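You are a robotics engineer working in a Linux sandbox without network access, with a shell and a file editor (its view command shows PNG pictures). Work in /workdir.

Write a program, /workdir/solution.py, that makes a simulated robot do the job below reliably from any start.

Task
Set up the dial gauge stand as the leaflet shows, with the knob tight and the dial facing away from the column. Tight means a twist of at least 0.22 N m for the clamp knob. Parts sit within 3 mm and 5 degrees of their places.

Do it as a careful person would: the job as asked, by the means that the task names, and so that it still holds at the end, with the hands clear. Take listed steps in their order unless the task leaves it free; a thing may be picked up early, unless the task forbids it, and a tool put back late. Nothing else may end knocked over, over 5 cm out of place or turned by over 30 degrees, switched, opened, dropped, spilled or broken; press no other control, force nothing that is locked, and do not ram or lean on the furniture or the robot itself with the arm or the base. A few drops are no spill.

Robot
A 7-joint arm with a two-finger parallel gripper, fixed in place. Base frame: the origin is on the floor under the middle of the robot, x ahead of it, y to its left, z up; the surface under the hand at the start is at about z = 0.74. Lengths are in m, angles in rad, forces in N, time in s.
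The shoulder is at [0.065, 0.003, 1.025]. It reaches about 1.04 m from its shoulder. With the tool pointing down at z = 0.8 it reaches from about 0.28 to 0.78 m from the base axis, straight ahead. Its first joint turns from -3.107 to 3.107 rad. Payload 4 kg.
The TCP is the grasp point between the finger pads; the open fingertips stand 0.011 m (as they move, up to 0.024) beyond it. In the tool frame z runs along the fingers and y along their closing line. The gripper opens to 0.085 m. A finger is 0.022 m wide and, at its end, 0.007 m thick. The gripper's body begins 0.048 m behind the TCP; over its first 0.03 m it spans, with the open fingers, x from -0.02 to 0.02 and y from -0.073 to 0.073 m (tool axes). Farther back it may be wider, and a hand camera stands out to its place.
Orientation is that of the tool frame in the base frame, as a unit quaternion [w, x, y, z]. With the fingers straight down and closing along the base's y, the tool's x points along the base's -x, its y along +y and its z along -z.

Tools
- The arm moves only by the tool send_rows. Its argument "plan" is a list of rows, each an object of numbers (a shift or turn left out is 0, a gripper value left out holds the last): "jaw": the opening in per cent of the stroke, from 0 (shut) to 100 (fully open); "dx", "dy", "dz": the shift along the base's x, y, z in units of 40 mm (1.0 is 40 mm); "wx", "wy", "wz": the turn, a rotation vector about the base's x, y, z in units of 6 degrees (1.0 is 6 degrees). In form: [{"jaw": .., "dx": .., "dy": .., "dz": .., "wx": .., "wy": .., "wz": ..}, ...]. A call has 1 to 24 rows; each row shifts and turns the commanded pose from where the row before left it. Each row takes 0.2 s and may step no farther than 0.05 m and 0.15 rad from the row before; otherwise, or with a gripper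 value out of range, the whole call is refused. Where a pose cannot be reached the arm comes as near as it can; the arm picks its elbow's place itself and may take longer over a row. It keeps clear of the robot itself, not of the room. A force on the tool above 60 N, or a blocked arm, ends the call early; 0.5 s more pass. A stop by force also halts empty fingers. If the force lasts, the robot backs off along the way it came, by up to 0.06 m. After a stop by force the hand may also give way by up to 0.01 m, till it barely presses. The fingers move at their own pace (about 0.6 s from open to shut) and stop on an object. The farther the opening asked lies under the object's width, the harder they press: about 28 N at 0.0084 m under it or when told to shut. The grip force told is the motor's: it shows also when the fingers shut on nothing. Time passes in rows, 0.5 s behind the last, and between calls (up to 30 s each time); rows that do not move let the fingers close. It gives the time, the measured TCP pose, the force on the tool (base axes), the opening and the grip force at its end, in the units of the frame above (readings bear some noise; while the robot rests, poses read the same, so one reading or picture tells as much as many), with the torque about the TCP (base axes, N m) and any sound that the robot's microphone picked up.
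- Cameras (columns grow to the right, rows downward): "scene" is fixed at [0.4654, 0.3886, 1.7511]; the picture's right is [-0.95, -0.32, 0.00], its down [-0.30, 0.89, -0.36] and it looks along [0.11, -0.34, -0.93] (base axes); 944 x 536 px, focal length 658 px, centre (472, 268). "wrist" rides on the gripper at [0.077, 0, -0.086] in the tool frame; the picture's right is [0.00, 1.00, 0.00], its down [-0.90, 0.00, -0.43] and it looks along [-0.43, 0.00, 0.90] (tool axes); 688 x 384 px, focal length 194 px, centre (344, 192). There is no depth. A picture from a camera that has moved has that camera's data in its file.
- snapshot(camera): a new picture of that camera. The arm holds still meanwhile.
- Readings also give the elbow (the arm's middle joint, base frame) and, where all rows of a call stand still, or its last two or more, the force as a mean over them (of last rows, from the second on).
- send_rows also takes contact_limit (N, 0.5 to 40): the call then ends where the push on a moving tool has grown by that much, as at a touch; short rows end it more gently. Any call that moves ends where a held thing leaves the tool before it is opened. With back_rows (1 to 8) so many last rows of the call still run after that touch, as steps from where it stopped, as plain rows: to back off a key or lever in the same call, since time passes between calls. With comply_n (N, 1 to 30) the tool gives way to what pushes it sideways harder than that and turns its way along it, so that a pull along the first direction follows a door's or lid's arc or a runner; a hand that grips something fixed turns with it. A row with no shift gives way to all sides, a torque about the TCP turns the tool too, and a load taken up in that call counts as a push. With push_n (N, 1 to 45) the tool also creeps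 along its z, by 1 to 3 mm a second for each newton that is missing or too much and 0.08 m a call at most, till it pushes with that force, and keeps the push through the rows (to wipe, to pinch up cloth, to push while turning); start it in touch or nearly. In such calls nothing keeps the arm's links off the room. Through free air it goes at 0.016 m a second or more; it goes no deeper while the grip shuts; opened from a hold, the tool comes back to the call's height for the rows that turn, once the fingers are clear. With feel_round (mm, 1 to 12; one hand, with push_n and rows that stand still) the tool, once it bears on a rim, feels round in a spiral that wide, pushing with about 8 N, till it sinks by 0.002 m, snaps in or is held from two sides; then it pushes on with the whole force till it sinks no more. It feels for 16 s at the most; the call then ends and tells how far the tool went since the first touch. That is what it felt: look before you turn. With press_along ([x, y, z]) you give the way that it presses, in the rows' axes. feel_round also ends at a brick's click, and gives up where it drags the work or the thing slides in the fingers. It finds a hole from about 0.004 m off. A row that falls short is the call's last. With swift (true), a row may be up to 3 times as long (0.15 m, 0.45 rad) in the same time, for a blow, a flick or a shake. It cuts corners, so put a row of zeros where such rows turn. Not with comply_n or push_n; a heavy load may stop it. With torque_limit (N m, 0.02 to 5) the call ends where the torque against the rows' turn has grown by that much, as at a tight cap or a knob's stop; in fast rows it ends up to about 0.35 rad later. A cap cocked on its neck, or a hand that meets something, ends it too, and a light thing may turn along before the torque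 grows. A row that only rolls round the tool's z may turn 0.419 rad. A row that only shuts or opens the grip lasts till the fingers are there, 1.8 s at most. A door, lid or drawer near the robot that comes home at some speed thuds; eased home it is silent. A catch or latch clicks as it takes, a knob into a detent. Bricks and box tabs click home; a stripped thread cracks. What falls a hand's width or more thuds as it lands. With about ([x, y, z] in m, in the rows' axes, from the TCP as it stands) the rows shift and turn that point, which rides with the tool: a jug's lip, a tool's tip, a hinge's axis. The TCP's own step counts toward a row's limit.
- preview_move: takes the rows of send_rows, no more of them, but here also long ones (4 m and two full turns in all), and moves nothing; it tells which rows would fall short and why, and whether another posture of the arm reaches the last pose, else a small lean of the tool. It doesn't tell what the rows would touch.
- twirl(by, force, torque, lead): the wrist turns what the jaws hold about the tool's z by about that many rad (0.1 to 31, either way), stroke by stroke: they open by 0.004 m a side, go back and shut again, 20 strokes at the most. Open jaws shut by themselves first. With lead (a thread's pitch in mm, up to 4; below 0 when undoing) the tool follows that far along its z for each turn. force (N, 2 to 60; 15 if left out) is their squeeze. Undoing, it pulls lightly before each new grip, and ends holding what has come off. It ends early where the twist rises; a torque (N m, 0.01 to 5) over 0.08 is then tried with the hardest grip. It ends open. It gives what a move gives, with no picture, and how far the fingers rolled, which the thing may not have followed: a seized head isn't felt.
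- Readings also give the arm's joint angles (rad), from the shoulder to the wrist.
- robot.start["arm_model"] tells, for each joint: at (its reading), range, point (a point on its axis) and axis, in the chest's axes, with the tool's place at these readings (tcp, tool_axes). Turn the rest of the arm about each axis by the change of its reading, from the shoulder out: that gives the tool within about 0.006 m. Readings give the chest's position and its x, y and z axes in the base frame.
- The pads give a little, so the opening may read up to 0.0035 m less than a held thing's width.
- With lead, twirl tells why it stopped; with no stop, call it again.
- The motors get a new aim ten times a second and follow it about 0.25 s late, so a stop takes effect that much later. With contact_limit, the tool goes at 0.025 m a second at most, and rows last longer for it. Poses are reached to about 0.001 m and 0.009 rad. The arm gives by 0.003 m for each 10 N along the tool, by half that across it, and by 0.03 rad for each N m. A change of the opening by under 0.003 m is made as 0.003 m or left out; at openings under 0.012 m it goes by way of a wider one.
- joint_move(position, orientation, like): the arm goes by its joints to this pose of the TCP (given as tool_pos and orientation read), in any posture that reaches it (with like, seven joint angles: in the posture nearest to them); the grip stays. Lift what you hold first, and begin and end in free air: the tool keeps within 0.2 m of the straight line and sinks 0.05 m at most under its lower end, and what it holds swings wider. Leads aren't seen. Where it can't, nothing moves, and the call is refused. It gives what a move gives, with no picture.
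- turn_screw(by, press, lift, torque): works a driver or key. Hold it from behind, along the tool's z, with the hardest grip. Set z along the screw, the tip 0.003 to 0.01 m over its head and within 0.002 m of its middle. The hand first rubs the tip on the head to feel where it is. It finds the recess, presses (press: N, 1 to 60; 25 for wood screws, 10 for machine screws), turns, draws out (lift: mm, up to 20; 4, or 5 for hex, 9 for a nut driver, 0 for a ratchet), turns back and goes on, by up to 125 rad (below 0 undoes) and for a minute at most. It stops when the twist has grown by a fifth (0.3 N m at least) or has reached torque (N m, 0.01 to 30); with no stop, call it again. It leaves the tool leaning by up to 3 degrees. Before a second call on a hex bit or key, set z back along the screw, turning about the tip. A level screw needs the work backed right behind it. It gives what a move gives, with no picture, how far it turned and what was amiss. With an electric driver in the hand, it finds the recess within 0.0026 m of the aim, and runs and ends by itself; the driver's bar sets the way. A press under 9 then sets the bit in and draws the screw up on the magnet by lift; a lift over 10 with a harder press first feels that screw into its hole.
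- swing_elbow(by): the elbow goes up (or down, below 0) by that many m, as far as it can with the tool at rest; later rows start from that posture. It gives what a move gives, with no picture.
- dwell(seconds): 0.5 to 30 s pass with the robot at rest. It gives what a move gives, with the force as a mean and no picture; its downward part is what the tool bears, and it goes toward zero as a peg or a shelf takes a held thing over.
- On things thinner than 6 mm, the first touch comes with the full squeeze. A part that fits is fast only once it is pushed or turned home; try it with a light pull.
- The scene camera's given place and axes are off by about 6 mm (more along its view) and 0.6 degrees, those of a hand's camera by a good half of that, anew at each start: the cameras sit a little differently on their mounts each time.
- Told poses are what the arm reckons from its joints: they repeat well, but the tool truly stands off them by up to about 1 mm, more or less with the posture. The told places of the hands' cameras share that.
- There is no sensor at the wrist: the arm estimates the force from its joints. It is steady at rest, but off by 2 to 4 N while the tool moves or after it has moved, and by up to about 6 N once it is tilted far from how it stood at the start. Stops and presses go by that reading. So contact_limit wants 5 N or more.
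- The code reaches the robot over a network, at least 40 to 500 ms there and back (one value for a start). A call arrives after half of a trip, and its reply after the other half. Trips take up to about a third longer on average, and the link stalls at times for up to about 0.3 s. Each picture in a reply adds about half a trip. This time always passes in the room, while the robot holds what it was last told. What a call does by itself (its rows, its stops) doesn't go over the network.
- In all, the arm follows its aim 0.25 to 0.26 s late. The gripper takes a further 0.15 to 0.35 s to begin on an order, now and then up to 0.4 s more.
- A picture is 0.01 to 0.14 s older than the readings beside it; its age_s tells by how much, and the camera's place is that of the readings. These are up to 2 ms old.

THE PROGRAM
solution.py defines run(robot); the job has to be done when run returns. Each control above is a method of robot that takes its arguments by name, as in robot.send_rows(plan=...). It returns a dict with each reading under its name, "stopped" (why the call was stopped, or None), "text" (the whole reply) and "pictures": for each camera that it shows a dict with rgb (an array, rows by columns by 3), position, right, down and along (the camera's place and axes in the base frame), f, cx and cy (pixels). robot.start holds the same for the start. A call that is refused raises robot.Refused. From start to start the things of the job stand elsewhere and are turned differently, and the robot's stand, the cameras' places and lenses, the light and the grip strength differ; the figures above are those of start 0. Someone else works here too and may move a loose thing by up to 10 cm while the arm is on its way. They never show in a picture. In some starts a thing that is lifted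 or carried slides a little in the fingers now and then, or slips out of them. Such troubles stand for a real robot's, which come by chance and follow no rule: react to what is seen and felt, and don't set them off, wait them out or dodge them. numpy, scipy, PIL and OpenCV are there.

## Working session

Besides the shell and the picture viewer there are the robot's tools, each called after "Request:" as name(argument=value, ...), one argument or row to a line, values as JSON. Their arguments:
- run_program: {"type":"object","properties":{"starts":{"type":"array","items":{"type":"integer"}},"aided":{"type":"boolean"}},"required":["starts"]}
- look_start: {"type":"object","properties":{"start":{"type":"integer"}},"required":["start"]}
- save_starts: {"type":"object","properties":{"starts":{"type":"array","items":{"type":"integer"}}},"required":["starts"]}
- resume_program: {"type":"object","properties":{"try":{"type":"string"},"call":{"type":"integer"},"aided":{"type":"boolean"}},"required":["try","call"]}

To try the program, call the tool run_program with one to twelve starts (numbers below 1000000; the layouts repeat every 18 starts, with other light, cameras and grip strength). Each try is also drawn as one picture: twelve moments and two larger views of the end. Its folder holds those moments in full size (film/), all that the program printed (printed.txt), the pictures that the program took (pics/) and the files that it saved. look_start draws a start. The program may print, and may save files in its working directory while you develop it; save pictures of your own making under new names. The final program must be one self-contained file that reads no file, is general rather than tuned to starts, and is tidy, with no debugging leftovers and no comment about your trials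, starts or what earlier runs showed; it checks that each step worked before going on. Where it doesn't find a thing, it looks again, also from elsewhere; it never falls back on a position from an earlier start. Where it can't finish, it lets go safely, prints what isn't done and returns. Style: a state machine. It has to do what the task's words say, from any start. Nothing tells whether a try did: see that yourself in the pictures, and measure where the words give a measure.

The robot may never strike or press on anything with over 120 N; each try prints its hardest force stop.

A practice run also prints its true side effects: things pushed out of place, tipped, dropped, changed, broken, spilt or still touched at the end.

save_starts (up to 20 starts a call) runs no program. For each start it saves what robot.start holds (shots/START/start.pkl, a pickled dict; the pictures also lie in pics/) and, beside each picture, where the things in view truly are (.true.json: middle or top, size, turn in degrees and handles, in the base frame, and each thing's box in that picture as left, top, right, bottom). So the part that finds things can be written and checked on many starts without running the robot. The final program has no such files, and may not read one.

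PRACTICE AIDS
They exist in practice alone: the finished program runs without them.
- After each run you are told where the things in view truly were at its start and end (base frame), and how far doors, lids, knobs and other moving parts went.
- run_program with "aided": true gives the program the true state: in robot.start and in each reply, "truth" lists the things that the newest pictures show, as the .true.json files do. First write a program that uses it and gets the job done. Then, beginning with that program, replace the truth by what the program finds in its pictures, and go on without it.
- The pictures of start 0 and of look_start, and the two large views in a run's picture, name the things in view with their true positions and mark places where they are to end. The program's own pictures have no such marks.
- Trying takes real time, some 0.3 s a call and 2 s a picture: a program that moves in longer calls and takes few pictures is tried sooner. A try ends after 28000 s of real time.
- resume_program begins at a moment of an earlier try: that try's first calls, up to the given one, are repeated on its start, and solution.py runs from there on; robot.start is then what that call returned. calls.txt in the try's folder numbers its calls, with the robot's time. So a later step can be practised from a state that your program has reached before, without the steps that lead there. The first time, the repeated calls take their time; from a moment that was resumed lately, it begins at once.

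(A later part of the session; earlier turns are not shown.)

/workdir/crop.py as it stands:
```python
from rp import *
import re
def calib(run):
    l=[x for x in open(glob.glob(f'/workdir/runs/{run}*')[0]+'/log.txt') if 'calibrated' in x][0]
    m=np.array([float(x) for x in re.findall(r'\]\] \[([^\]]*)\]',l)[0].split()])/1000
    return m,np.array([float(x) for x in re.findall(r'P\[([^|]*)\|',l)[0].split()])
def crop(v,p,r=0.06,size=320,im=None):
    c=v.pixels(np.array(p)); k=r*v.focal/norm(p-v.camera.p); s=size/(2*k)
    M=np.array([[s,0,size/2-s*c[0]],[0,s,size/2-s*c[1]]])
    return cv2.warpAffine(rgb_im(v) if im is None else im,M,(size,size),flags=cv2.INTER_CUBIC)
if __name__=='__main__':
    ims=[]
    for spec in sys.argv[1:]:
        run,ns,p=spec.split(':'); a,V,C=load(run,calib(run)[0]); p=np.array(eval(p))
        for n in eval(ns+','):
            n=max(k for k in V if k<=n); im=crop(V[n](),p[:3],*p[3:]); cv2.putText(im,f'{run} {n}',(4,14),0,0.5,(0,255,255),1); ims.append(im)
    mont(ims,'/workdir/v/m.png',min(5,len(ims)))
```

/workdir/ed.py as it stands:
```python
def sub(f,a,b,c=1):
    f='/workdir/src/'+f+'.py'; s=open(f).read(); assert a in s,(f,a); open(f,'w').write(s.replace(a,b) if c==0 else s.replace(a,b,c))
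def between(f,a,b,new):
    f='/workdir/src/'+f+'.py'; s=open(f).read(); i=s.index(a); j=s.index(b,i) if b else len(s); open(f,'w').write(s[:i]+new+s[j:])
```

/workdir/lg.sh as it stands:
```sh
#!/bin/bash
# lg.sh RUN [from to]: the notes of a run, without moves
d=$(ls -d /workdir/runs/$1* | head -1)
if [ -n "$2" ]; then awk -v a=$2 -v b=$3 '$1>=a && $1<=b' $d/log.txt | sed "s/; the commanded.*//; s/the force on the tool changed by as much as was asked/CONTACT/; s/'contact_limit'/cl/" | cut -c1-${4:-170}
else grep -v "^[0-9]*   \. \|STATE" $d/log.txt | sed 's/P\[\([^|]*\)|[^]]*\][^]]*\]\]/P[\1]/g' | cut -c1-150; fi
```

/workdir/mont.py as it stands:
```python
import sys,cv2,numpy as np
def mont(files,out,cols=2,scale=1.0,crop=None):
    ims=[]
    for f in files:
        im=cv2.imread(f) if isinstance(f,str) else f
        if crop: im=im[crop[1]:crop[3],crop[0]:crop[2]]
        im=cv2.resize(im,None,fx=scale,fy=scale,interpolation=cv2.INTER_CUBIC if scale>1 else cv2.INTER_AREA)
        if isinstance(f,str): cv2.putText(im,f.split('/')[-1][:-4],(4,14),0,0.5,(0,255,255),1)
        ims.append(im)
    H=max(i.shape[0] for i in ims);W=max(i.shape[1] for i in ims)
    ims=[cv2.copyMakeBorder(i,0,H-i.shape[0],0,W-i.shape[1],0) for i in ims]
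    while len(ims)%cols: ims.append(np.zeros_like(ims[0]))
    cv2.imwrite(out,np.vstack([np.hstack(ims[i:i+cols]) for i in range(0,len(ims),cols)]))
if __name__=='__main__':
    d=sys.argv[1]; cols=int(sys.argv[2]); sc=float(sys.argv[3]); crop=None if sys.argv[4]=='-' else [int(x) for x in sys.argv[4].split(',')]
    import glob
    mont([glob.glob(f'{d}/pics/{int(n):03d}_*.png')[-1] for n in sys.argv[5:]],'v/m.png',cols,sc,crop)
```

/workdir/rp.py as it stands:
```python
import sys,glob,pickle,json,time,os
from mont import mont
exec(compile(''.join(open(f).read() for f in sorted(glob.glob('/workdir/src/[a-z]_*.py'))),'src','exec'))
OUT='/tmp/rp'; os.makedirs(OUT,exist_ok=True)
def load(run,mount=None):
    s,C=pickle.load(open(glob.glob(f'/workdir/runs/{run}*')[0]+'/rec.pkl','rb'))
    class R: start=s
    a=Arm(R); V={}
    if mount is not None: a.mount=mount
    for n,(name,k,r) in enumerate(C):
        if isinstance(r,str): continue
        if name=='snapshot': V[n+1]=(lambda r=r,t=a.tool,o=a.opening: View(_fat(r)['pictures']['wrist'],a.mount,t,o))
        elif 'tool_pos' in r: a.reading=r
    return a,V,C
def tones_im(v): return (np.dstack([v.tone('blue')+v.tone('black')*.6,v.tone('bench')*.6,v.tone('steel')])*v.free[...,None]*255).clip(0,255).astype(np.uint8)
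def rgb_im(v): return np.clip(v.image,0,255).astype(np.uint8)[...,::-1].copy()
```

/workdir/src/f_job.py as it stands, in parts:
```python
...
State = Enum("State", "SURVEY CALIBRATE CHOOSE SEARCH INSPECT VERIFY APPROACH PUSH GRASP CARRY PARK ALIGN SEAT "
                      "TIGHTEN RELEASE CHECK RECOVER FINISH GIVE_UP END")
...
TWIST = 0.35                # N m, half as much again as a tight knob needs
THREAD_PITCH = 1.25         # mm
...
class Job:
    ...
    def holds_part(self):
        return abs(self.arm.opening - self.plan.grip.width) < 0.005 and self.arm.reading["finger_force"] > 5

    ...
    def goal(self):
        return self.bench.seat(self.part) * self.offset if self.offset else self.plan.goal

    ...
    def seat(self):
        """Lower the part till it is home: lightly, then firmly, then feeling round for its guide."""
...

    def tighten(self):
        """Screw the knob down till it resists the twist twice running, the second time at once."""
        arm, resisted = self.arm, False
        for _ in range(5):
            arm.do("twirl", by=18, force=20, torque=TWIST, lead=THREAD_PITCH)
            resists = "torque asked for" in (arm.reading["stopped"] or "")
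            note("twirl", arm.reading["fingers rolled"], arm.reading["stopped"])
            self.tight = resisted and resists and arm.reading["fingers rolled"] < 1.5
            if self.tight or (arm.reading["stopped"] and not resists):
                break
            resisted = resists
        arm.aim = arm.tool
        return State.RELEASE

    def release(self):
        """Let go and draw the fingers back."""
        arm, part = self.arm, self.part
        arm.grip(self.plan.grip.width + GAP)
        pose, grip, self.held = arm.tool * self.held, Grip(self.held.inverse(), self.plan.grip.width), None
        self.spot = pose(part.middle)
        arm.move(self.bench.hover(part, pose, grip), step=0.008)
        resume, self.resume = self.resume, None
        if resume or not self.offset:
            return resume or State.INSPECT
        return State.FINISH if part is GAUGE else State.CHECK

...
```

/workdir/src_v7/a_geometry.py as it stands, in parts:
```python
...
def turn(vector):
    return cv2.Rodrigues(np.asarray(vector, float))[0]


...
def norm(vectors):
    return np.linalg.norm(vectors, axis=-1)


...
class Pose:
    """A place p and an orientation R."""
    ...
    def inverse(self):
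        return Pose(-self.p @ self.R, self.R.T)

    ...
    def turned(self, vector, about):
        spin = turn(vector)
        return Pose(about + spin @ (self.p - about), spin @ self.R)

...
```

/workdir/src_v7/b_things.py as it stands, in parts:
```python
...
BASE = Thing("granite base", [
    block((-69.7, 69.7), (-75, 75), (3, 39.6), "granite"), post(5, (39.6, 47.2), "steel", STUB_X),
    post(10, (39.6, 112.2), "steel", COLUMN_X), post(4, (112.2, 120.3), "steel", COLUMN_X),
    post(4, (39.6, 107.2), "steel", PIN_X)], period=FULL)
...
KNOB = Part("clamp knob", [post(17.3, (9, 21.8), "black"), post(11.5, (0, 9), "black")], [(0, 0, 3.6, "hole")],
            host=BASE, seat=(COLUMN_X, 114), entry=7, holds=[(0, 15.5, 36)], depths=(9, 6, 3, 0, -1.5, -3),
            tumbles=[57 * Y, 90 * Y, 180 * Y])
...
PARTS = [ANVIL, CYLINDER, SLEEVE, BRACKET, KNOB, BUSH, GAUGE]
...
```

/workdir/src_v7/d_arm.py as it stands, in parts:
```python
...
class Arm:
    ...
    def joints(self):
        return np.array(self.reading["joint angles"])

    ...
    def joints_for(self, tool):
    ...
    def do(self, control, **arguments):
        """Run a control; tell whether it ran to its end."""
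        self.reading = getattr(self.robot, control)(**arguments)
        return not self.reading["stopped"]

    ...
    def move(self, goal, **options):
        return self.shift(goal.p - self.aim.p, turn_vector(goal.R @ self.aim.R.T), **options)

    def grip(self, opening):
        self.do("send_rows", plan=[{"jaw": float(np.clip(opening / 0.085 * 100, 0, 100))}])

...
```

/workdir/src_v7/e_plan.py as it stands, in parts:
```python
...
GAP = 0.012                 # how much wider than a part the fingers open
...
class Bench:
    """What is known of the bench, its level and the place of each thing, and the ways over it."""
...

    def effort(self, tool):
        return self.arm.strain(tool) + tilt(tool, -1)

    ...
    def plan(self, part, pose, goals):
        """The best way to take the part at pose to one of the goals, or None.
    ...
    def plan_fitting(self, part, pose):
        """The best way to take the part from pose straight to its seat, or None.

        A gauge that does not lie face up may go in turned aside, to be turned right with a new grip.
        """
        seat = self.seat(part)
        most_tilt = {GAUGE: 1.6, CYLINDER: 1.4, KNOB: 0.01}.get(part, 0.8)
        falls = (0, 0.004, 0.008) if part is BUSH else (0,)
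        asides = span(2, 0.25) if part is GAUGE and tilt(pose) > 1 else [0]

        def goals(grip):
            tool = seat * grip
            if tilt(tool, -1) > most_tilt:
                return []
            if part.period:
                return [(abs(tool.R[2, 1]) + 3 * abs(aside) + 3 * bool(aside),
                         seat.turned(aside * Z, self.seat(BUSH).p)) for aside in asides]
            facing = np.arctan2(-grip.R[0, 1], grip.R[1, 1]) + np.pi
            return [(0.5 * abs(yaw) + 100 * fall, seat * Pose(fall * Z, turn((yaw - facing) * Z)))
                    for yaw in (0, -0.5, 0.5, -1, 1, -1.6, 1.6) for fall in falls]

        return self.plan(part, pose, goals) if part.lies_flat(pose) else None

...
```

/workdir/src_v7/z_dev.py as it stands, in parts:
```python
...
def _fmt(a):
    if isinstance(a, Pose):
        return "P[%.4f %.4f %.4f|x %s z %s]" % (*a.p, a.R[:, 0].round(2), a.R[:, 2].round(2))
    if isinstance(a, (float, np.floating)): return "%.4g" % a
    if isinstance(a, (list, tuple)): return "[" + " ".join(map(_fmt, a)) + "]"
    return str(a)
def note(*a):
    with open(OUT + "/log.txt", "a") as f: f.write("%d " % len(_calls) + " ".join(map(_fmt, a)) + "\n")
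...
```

View /workdir/runs/035_start214/pics/000_scene.png

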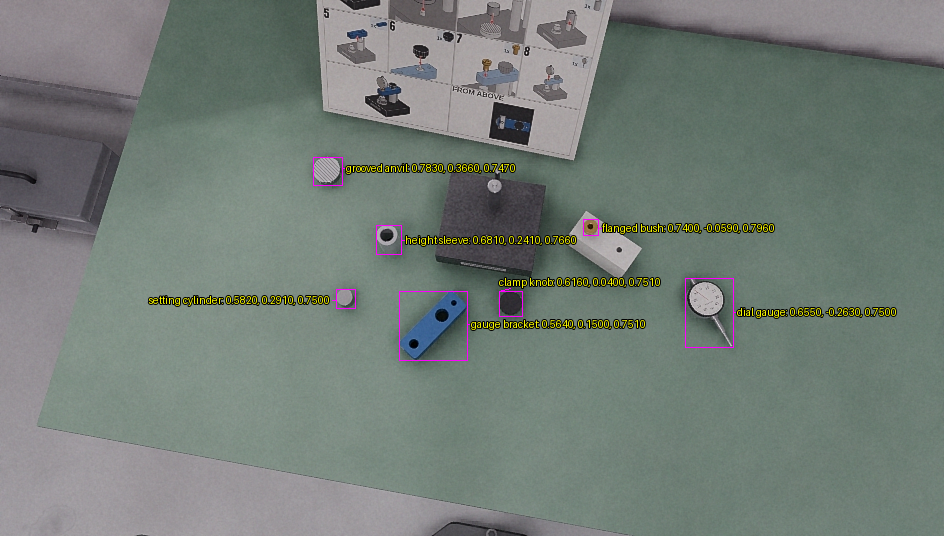

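```bash
cd /workdir; python - <<'E'
from ed import *
between('f_job','    def tighten(self):','    def release(self):','''    def tighten(self):
        """Screw the knob down till it resists the twist twice running, the second time at once."""
        arm, resisted = self.arm, False
        for _ in range(9):
            tool = self.bench.twirl_pose()
            if not self.holds_part() or norm(tool.R[:, 2] - arm.tool.R[:, 2]) > 0.025:
                arm.grip(self.plan.grip.width + GAP)
                arm.move(tool, step=0.003, contact_limit=8)
            arm.do("twirl", by=9, force=20, torque=TWIST, lead=THREAD_PITCH)
            arm.aim, self.held = arm.tool, arm.tool.inverse() * self.goal()
            resists = "torque asked for" in (arm.reading["stopped"] or "")
            note("twirl", arm.reading["fingers rolled"], arm.reading["stopped"], arm.joints[3], 1000 * (arm.tool.p - tool.p))
            self.tight = resisted and resists and arm.reading["fingers rolled"] < 1.5
            if self.tight or (arm.reading["stopped"] and not resists):
                break
            resisted = resists
        return State.RELEASE

''')
sub('e_plan','''    def effort(self, tool):''','''    def twirl_pose(self):
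        """The tool round the knob, rolled as it is, and leant outward as far as keeps the elbow well bent."""
        head, axes = self.seat(KNOB)(0.019 * Z), self.arm.tool.R
        upright = Pose(head + 0.013 * Z, turn(np.cross(Z, axes[:, 2])) @ axes)
        leant = [upright.turned(angle * np.cross(head, Z) / norm(head[:2]), head) for angle in np.arange(0, 0.13, 0.01)]
        return next((tool for tool in leant if self.arm.joints_for(tool)[3] > 0.5), leant[-1])

    def effort(self, tool):''')
sub('e_plan','KNOB: 0.01}','KNOB: 0.3}')
E
python - <<'E'
import sys; sys.path.insert(0,'/workdir')
from rp import *
from rp import _fmt
a,V,C=load('033_start214'); b=Bench(a)
for x,y in ((0.685,0.04),(0.685,-0.16),(0.685,0.14),(0.735,0.09),(0.735,0.14),(0.735,-0.16),(0.76,0.09)):
    b.places={}; b.places[BASE]=Pose([x,y,0.74])
    for p in PARTS[:4]: b.places[p]=b.seat(p)
    b.places[KNOB]=Pose([0.6,-0.1 if y>0 else 0.1,0.74]); pl=b.plan_fitting(KNOB,b.places[KNOB])
    a.reading=dict(a.reading); t=pl.goal*pl.grip
    a.reading['orientation']=np.roll(Rotation.from_matrix(t.R).as_quat(),1)
    w=b.twirl_pose(); print(x,y,_fmt(t),a.joints_for(t)[3].round(2),'|',_fmt(w),a.joints_for(w)[3].round(2))
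E
grep -E "cylinder|^[0-9]+ (align|held|seat|stand|SETB)" runs/033_start202/log.txt | grep -v STATE | sed 's/|x.*\]\]/]/' | cut -c1-130 | head -70
```

```text
0.685 0.04 P[0.7130 0.0400 0.8841|x [1. 0. 0.] z [ 0.  0. -1.]] 0.82 | P[0.7130 0.0400 0.8860|x [1. 0. 0.] z [ 0.  0. -1.]] 0.82
0.685 -0.16 P[0.7130 -0.1600 0.8841|x [1. 0. 0.] z [ 0.  0. -1.]] 0.69 | P[0.7130 -0.1600 0.8860|x [1. 0. 0.] z [ 0.  0. -1.]] 0.68
0.685 0.14 P[0.7130 0.1400 0.8841|x [1. 0. 0.] z [ 0.  0. -1.]] 0.72 | P[0.7130 0.1400 0.8860|x [1. 0. 0.] z [ 0.  0. -1.]] 0.72
0.735 0.09 P[0.7611 0.0900 0.8839|x [0.99 0.   0.13] z [ 0.13  0.   -0.99]] 0.74 | P[0.7622 0.0899 0.8860|x [ 1.   -0.    0.06] z [ 0.06  0.01 -1.  ]] 0.53
0.735 0.14 P[0.7611 0.1400 0.8839|x [0.99 0.   0.13] z [ 0.13  0.   -0.99]] 0.67 | P[0.7620 0.1398 0.8860|x [ 1.   -0.    0.08] z [ 0.08  0.01 -1.  ]] 0.52
0.735 -0.16 P[0.7611 -0.1600 0.8839|x [0.99 0.   0.13] z [ 0.13 -0.   -0.99]] 0.63 | P[0.7619 -0.1598 0.8859|x [1.   0.   0.09] z [ 0.09 -0.02 -1.  ]] 0.51
0.76 0.09 P[0.7842 0.0900 0.8836|x [0.97 0.   0.26] z [ 0.26  0.   -0.97]] 0.86 | P[0.7865 0.0898 0.8859|x [ 0.99 -0.    0.12] z [ 0.12  0.01 -0.99]] 0.49
36 sight setting cylinder 0.9617 P[0.5691 0.1994 0.7392] [0.9617]
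51 held 0.9265 0.9244 0.6641 [ 0.    0.27 -0.61] [0. 0. 0.]
51 stand 0.6441 [ 0.08 -0.04  0.  ] -0.02368
51 align [-0.03  0.01 24.  ] [-0.    0.    0.01]
53 seating 5.099 [ 0.   0.4 -0.7] [0.06 0.09 0.13]
54 seating -0.1994 [-1.4 -0.8  7.1] [-0.03 0.05 0.24]
54 seated -0.1994 [-1.4 -0.8  7.1]
57 stand 0.6221 [-0.27 -0.36  0.  ] -0.00074
71 held 0.9412 0.3924 3.728 [-1.07 -0.01 -3.57] [0. 0. 0.]
71 stand 0.6677 [ 0.28 -0.09  0.  ] -0.09703
71 align [-1.18 -0.02 12.43] [-0.    0.    0.04]
73 seating -1.072 [-1.4  0.8  3.3] [-0.16 -0.04 0.35]
73 seated -1.072 [-1.4  0.8  3.3]
76 stand 0.647 [-0.15 -0.24  0.  ] 0.03719
76 on seat setting cylinder 0.5869 [ 1.45 -0.08  0.  ] [0. 0. 0.]
91 held 0.9114 0.9044 0.874 [0.43 0.15 0.75] [0. 0. 0.]
91 stand 0.7449 [-0.34  0.01  0.  ] -0.3734
91 align [ 0.14  0.07 89.  ] [0.   0.   0.15]
95 seating -0.1988 [0.  0.6 0.7] [-0.08 0.05 0.34]
95 seated -0.1988 [0.  0.6 0.7]
98 stand 0.7221 [-0.03  0.01  0.  ] -0.2824
112 held 0.8488 0.8328 0.6589 [-0.35  0.32 -0.32] [-0.    0.12  0.  ]
112 stand 0.6893 [-0.03  0.18  0.  ] 0.3577
112 align [ 0.01 -0.14 37.  ] [ 0.    0.   -0.14]
114 seating 17.15 [ 0.6  0.  -2. ] [-0.01 0.02 0.43]
115 seating -0.1178 [-1.7  0.1  6. ] [-0.06 0.14 0.34]
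115 seated -0.1178 [-1.7  0.1  6. ]
118 stand 0.8248 [0.59 0.3  0.  ] 0.08553
155 held 0.6752 0.6591 0.5334 [-0.53  0.05 -0.04] [0. 0. 0.]
155 stand 0.7573 [-0.35 -0.03  0.  ] -0.3424
155 align [ 0.14  0.08 23.  ] [ 0.   -0.    0.14]
157 seating -0.4994 [-1.2  0.4  3.8] [0 0.2 0.3]
157 seated -0.4994 [-1.2  0.4  3.8]
164 stand 0.5971 [0.32 0.92 0.  ] -0.1615
178 held 0.6987 0.7621 1.109 [-0.7   0.13 -0.85] [0. 0. 0.]
178 stand 0.7553 [-0.23 -0.15  0.  ] 0.4798
178 align [ 0.09  0.54 36.  ] [ 0.   -0.   -0.09]
181 seating -0.08703 [-1.8  0.5  6.6] [-0.17 0.01 0.2]
181 seated -0.08703 [-1.8  0.5  6.6]
184 stand 0.7479 [-0.26 -0.19  0.  ] 0.2473
221 SETBACK it is not in the fingers
242 SETBACK it is not in the fingers
267 held 0.7589 0.7518 0.9076 [ 0.15  0.44 -0.59] [ 0.06 -0.21 -0.  ]
267 stand 0.6868 [0.32 1.11 0.  ] 0.04257
267 align [-0.13 -0.44 64.  ] [ 0.    0.   -0.02]
271 seating -2.542 [ 0.7 -0.5  1.2] [0.18 -0.38 0.31]
271 seated -2.542 [ 0.7 -0.5  1.2]
```

```bash
cd /workdir; ./lg.sh 033_start202 57 78 180; python - <<'E'
from crop import *
ims=[]
a,V,C=load('033_start202',calib('033_start202')[0])
for k in sorted(V):
    if k in (66,71,76,91,98,112,118,155,164,178,184,267) or k>272 or 64<k<68:
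        p=np.array([0.653,0.04,0.81]) if k>68 else np.array([0.57,0.199,0.76])
        im=crop(V[k](),p,0.035); cv2.putText(im,str(k),(4,14),0,0.5,(0,255,255),1); ims.append(im)
mont(ims,'/workdir/v/m.png',5)
E
```

```text
57 stand 0.6221 [-0.27 -0.36  0.  ] -0.00074
57 on seat grooved anvil 0.875 [0.   0.   1.35] [0. 0. 0.]
57 STATE CHOOSE grooved anvil
57 STATE APPROACH setting cylinder
57 plan fit 0.01793 P[0.5691 0.1994 0.7672|x [0.97 0.26 0.  ] z [ 0.  0. -1.]] P[0.6525 0.0400 0.8212|x [ 1. -0.  0.] z [ 0.  0. -1.]]
58   . send_rows 1x[0 0 0]  [0.6512 0.0408 0.8261] F [-0.3 -0.4 -0.8] w 0.0374 0.1 t 129.4 
59   . send_rows 1x[ 0.  0. 20.]  [0.6514 0.0407 0.8453] F [-0.5 -0.8 -0.7] w 0.0374 0.1 t 130.8 
60   . joint_move   [0.5691 0.1995 0.8443] F [1 0 -0.4] w 0.0374 0 t 132.3 
61   . send_rows 3x[  0.   0. -50.] {cl: 10} [0.5687 0.199 0.7938] F [-0.5 0.6 0.4] w 0.0374 0 t 134.9 
62 hover 0.8383 0.7625 [-0.48 -0.59  0.  ] 0
62 STATE GRASP setting cylinder
63   . send_rows 1x[-0.5 -0.6  0. ]  [0.569 0.1991 0.7943] F [-0.5 0.7 0.4] w 0.0374 0 t 136 
64   . send_rows 9x[  0.   0. -27.] {cl: 8} [0.5686 0.1987 0.7672] F [0 1 -0.2] w 0.0374 0.1 t 138.4 
65   . send_rows 1x[0 0 0]  [0.5686 0.1987 0.7672] F [-0.1 1.2 -0.1] w 0.0246 33.9 t 139.6 
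66 grasped 0.8889 0.0246 [ 0.29 -0.06 -0.01] [0.   0.   0.18]
67   . send_rows 4x[ 0.  0. 25.]  [0.569 0.199 0.7926] F [-0.3 0.8 -2.4] w 0.0246 34 t 141.2 
67 STATE CARRY setting cylinder
68   . send_rows 3x[ 0.  0. 50.]  [0.569 0.1989 0.8428] F [-0.2 0.8 -1.8] w 0.0246 33.6 t 142.9 
69   . joint_move   [0.6527 0.0395 0.8565] F [-0.2 1 -1.1] w 0.0246 33.7 t 144.5 
70   . send_rows 1x[  0.   0. -20.] {cl: 10} [0.652 0.0398 0.8371] F [0.2 1.1 -0.3] w 0.0246 34 t 145.8 
70 STATE ALIGN setting cylinder
71 held 0.9412 0.3924 3.728 [-1.07 -0.01 -3.57] [0. 0. 0.]
71 stand 0.6677 [ 0.28 -0.09  0.  ] -0.09703
71 align [-1.18 -0.02 12.43] [-0.    0.    0.04]
72   . send_rows 3x[ 1.2  0.  -8.4] {cl: 8} [0.6533 0.0398 0.8287] F [-0.2 1.3 -0.5] w 0.0246 34 t 147.3 
72 STATE SEAT setting cylinder
73   . send_rows 7x[ 0.   0.  -7.9] {cl: 7} [0.6539 0.0399 0.8237] F [-1.4 0.8 3.3] w 0.0246 33.5 t 149.3 
73 seating -1.072 [-1.4  0.8  3.3] [-0.16 -0.04 0.35]
73 seated -1.072 [-1.4  0.8  3.3]
73 STATE RELEASE setting cylinder
74   . send_rows 1x[0 0 0]  [0.6538 0.0399 0.8237] F [-0.3 1.1 0.2] w 0.0363 0 t 150.9 
75   . send_rows 4x[ 0.5 -0.1 26.3]  [0.6536 0.04 0.8476] F [0.6 0.6 0.1] w 0.0363 0.1 t 152.3 
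75 STATE CHECK setting cylinder
76 stand 0.647 [-0.15 -0.24  0.  ] 0.03719
76 on seat setting cylinder 0.5869 [ 1.45 -0.08  0.  ] [0. 0. 0.]
76 STATE CHOOSE setting cylinder
76 STATE APPROACH height sleeve
76 plan fit 0.01265 P[0.5547 -0.0988 0.7871|x [ 0.97 -0.26  0.  ] z [ 0.  0. -1.]] P[0.7125 0.0398 0.8271|x [ 1. -0.  0.] z [ 0.  0. -1.]]
77   . send_rows 1x[0 0 0]  [0.6537 0.04 0.8478] F [0.7 0.7 0.1] w 0.0445 0.1 t 154 
78   . send_rows 1x[ 0.  0. 20.]  [0.6532 0.0396 0.8677] F [-0.4 0.6 -0.8] w 0.0445 0 t 155.4 
```

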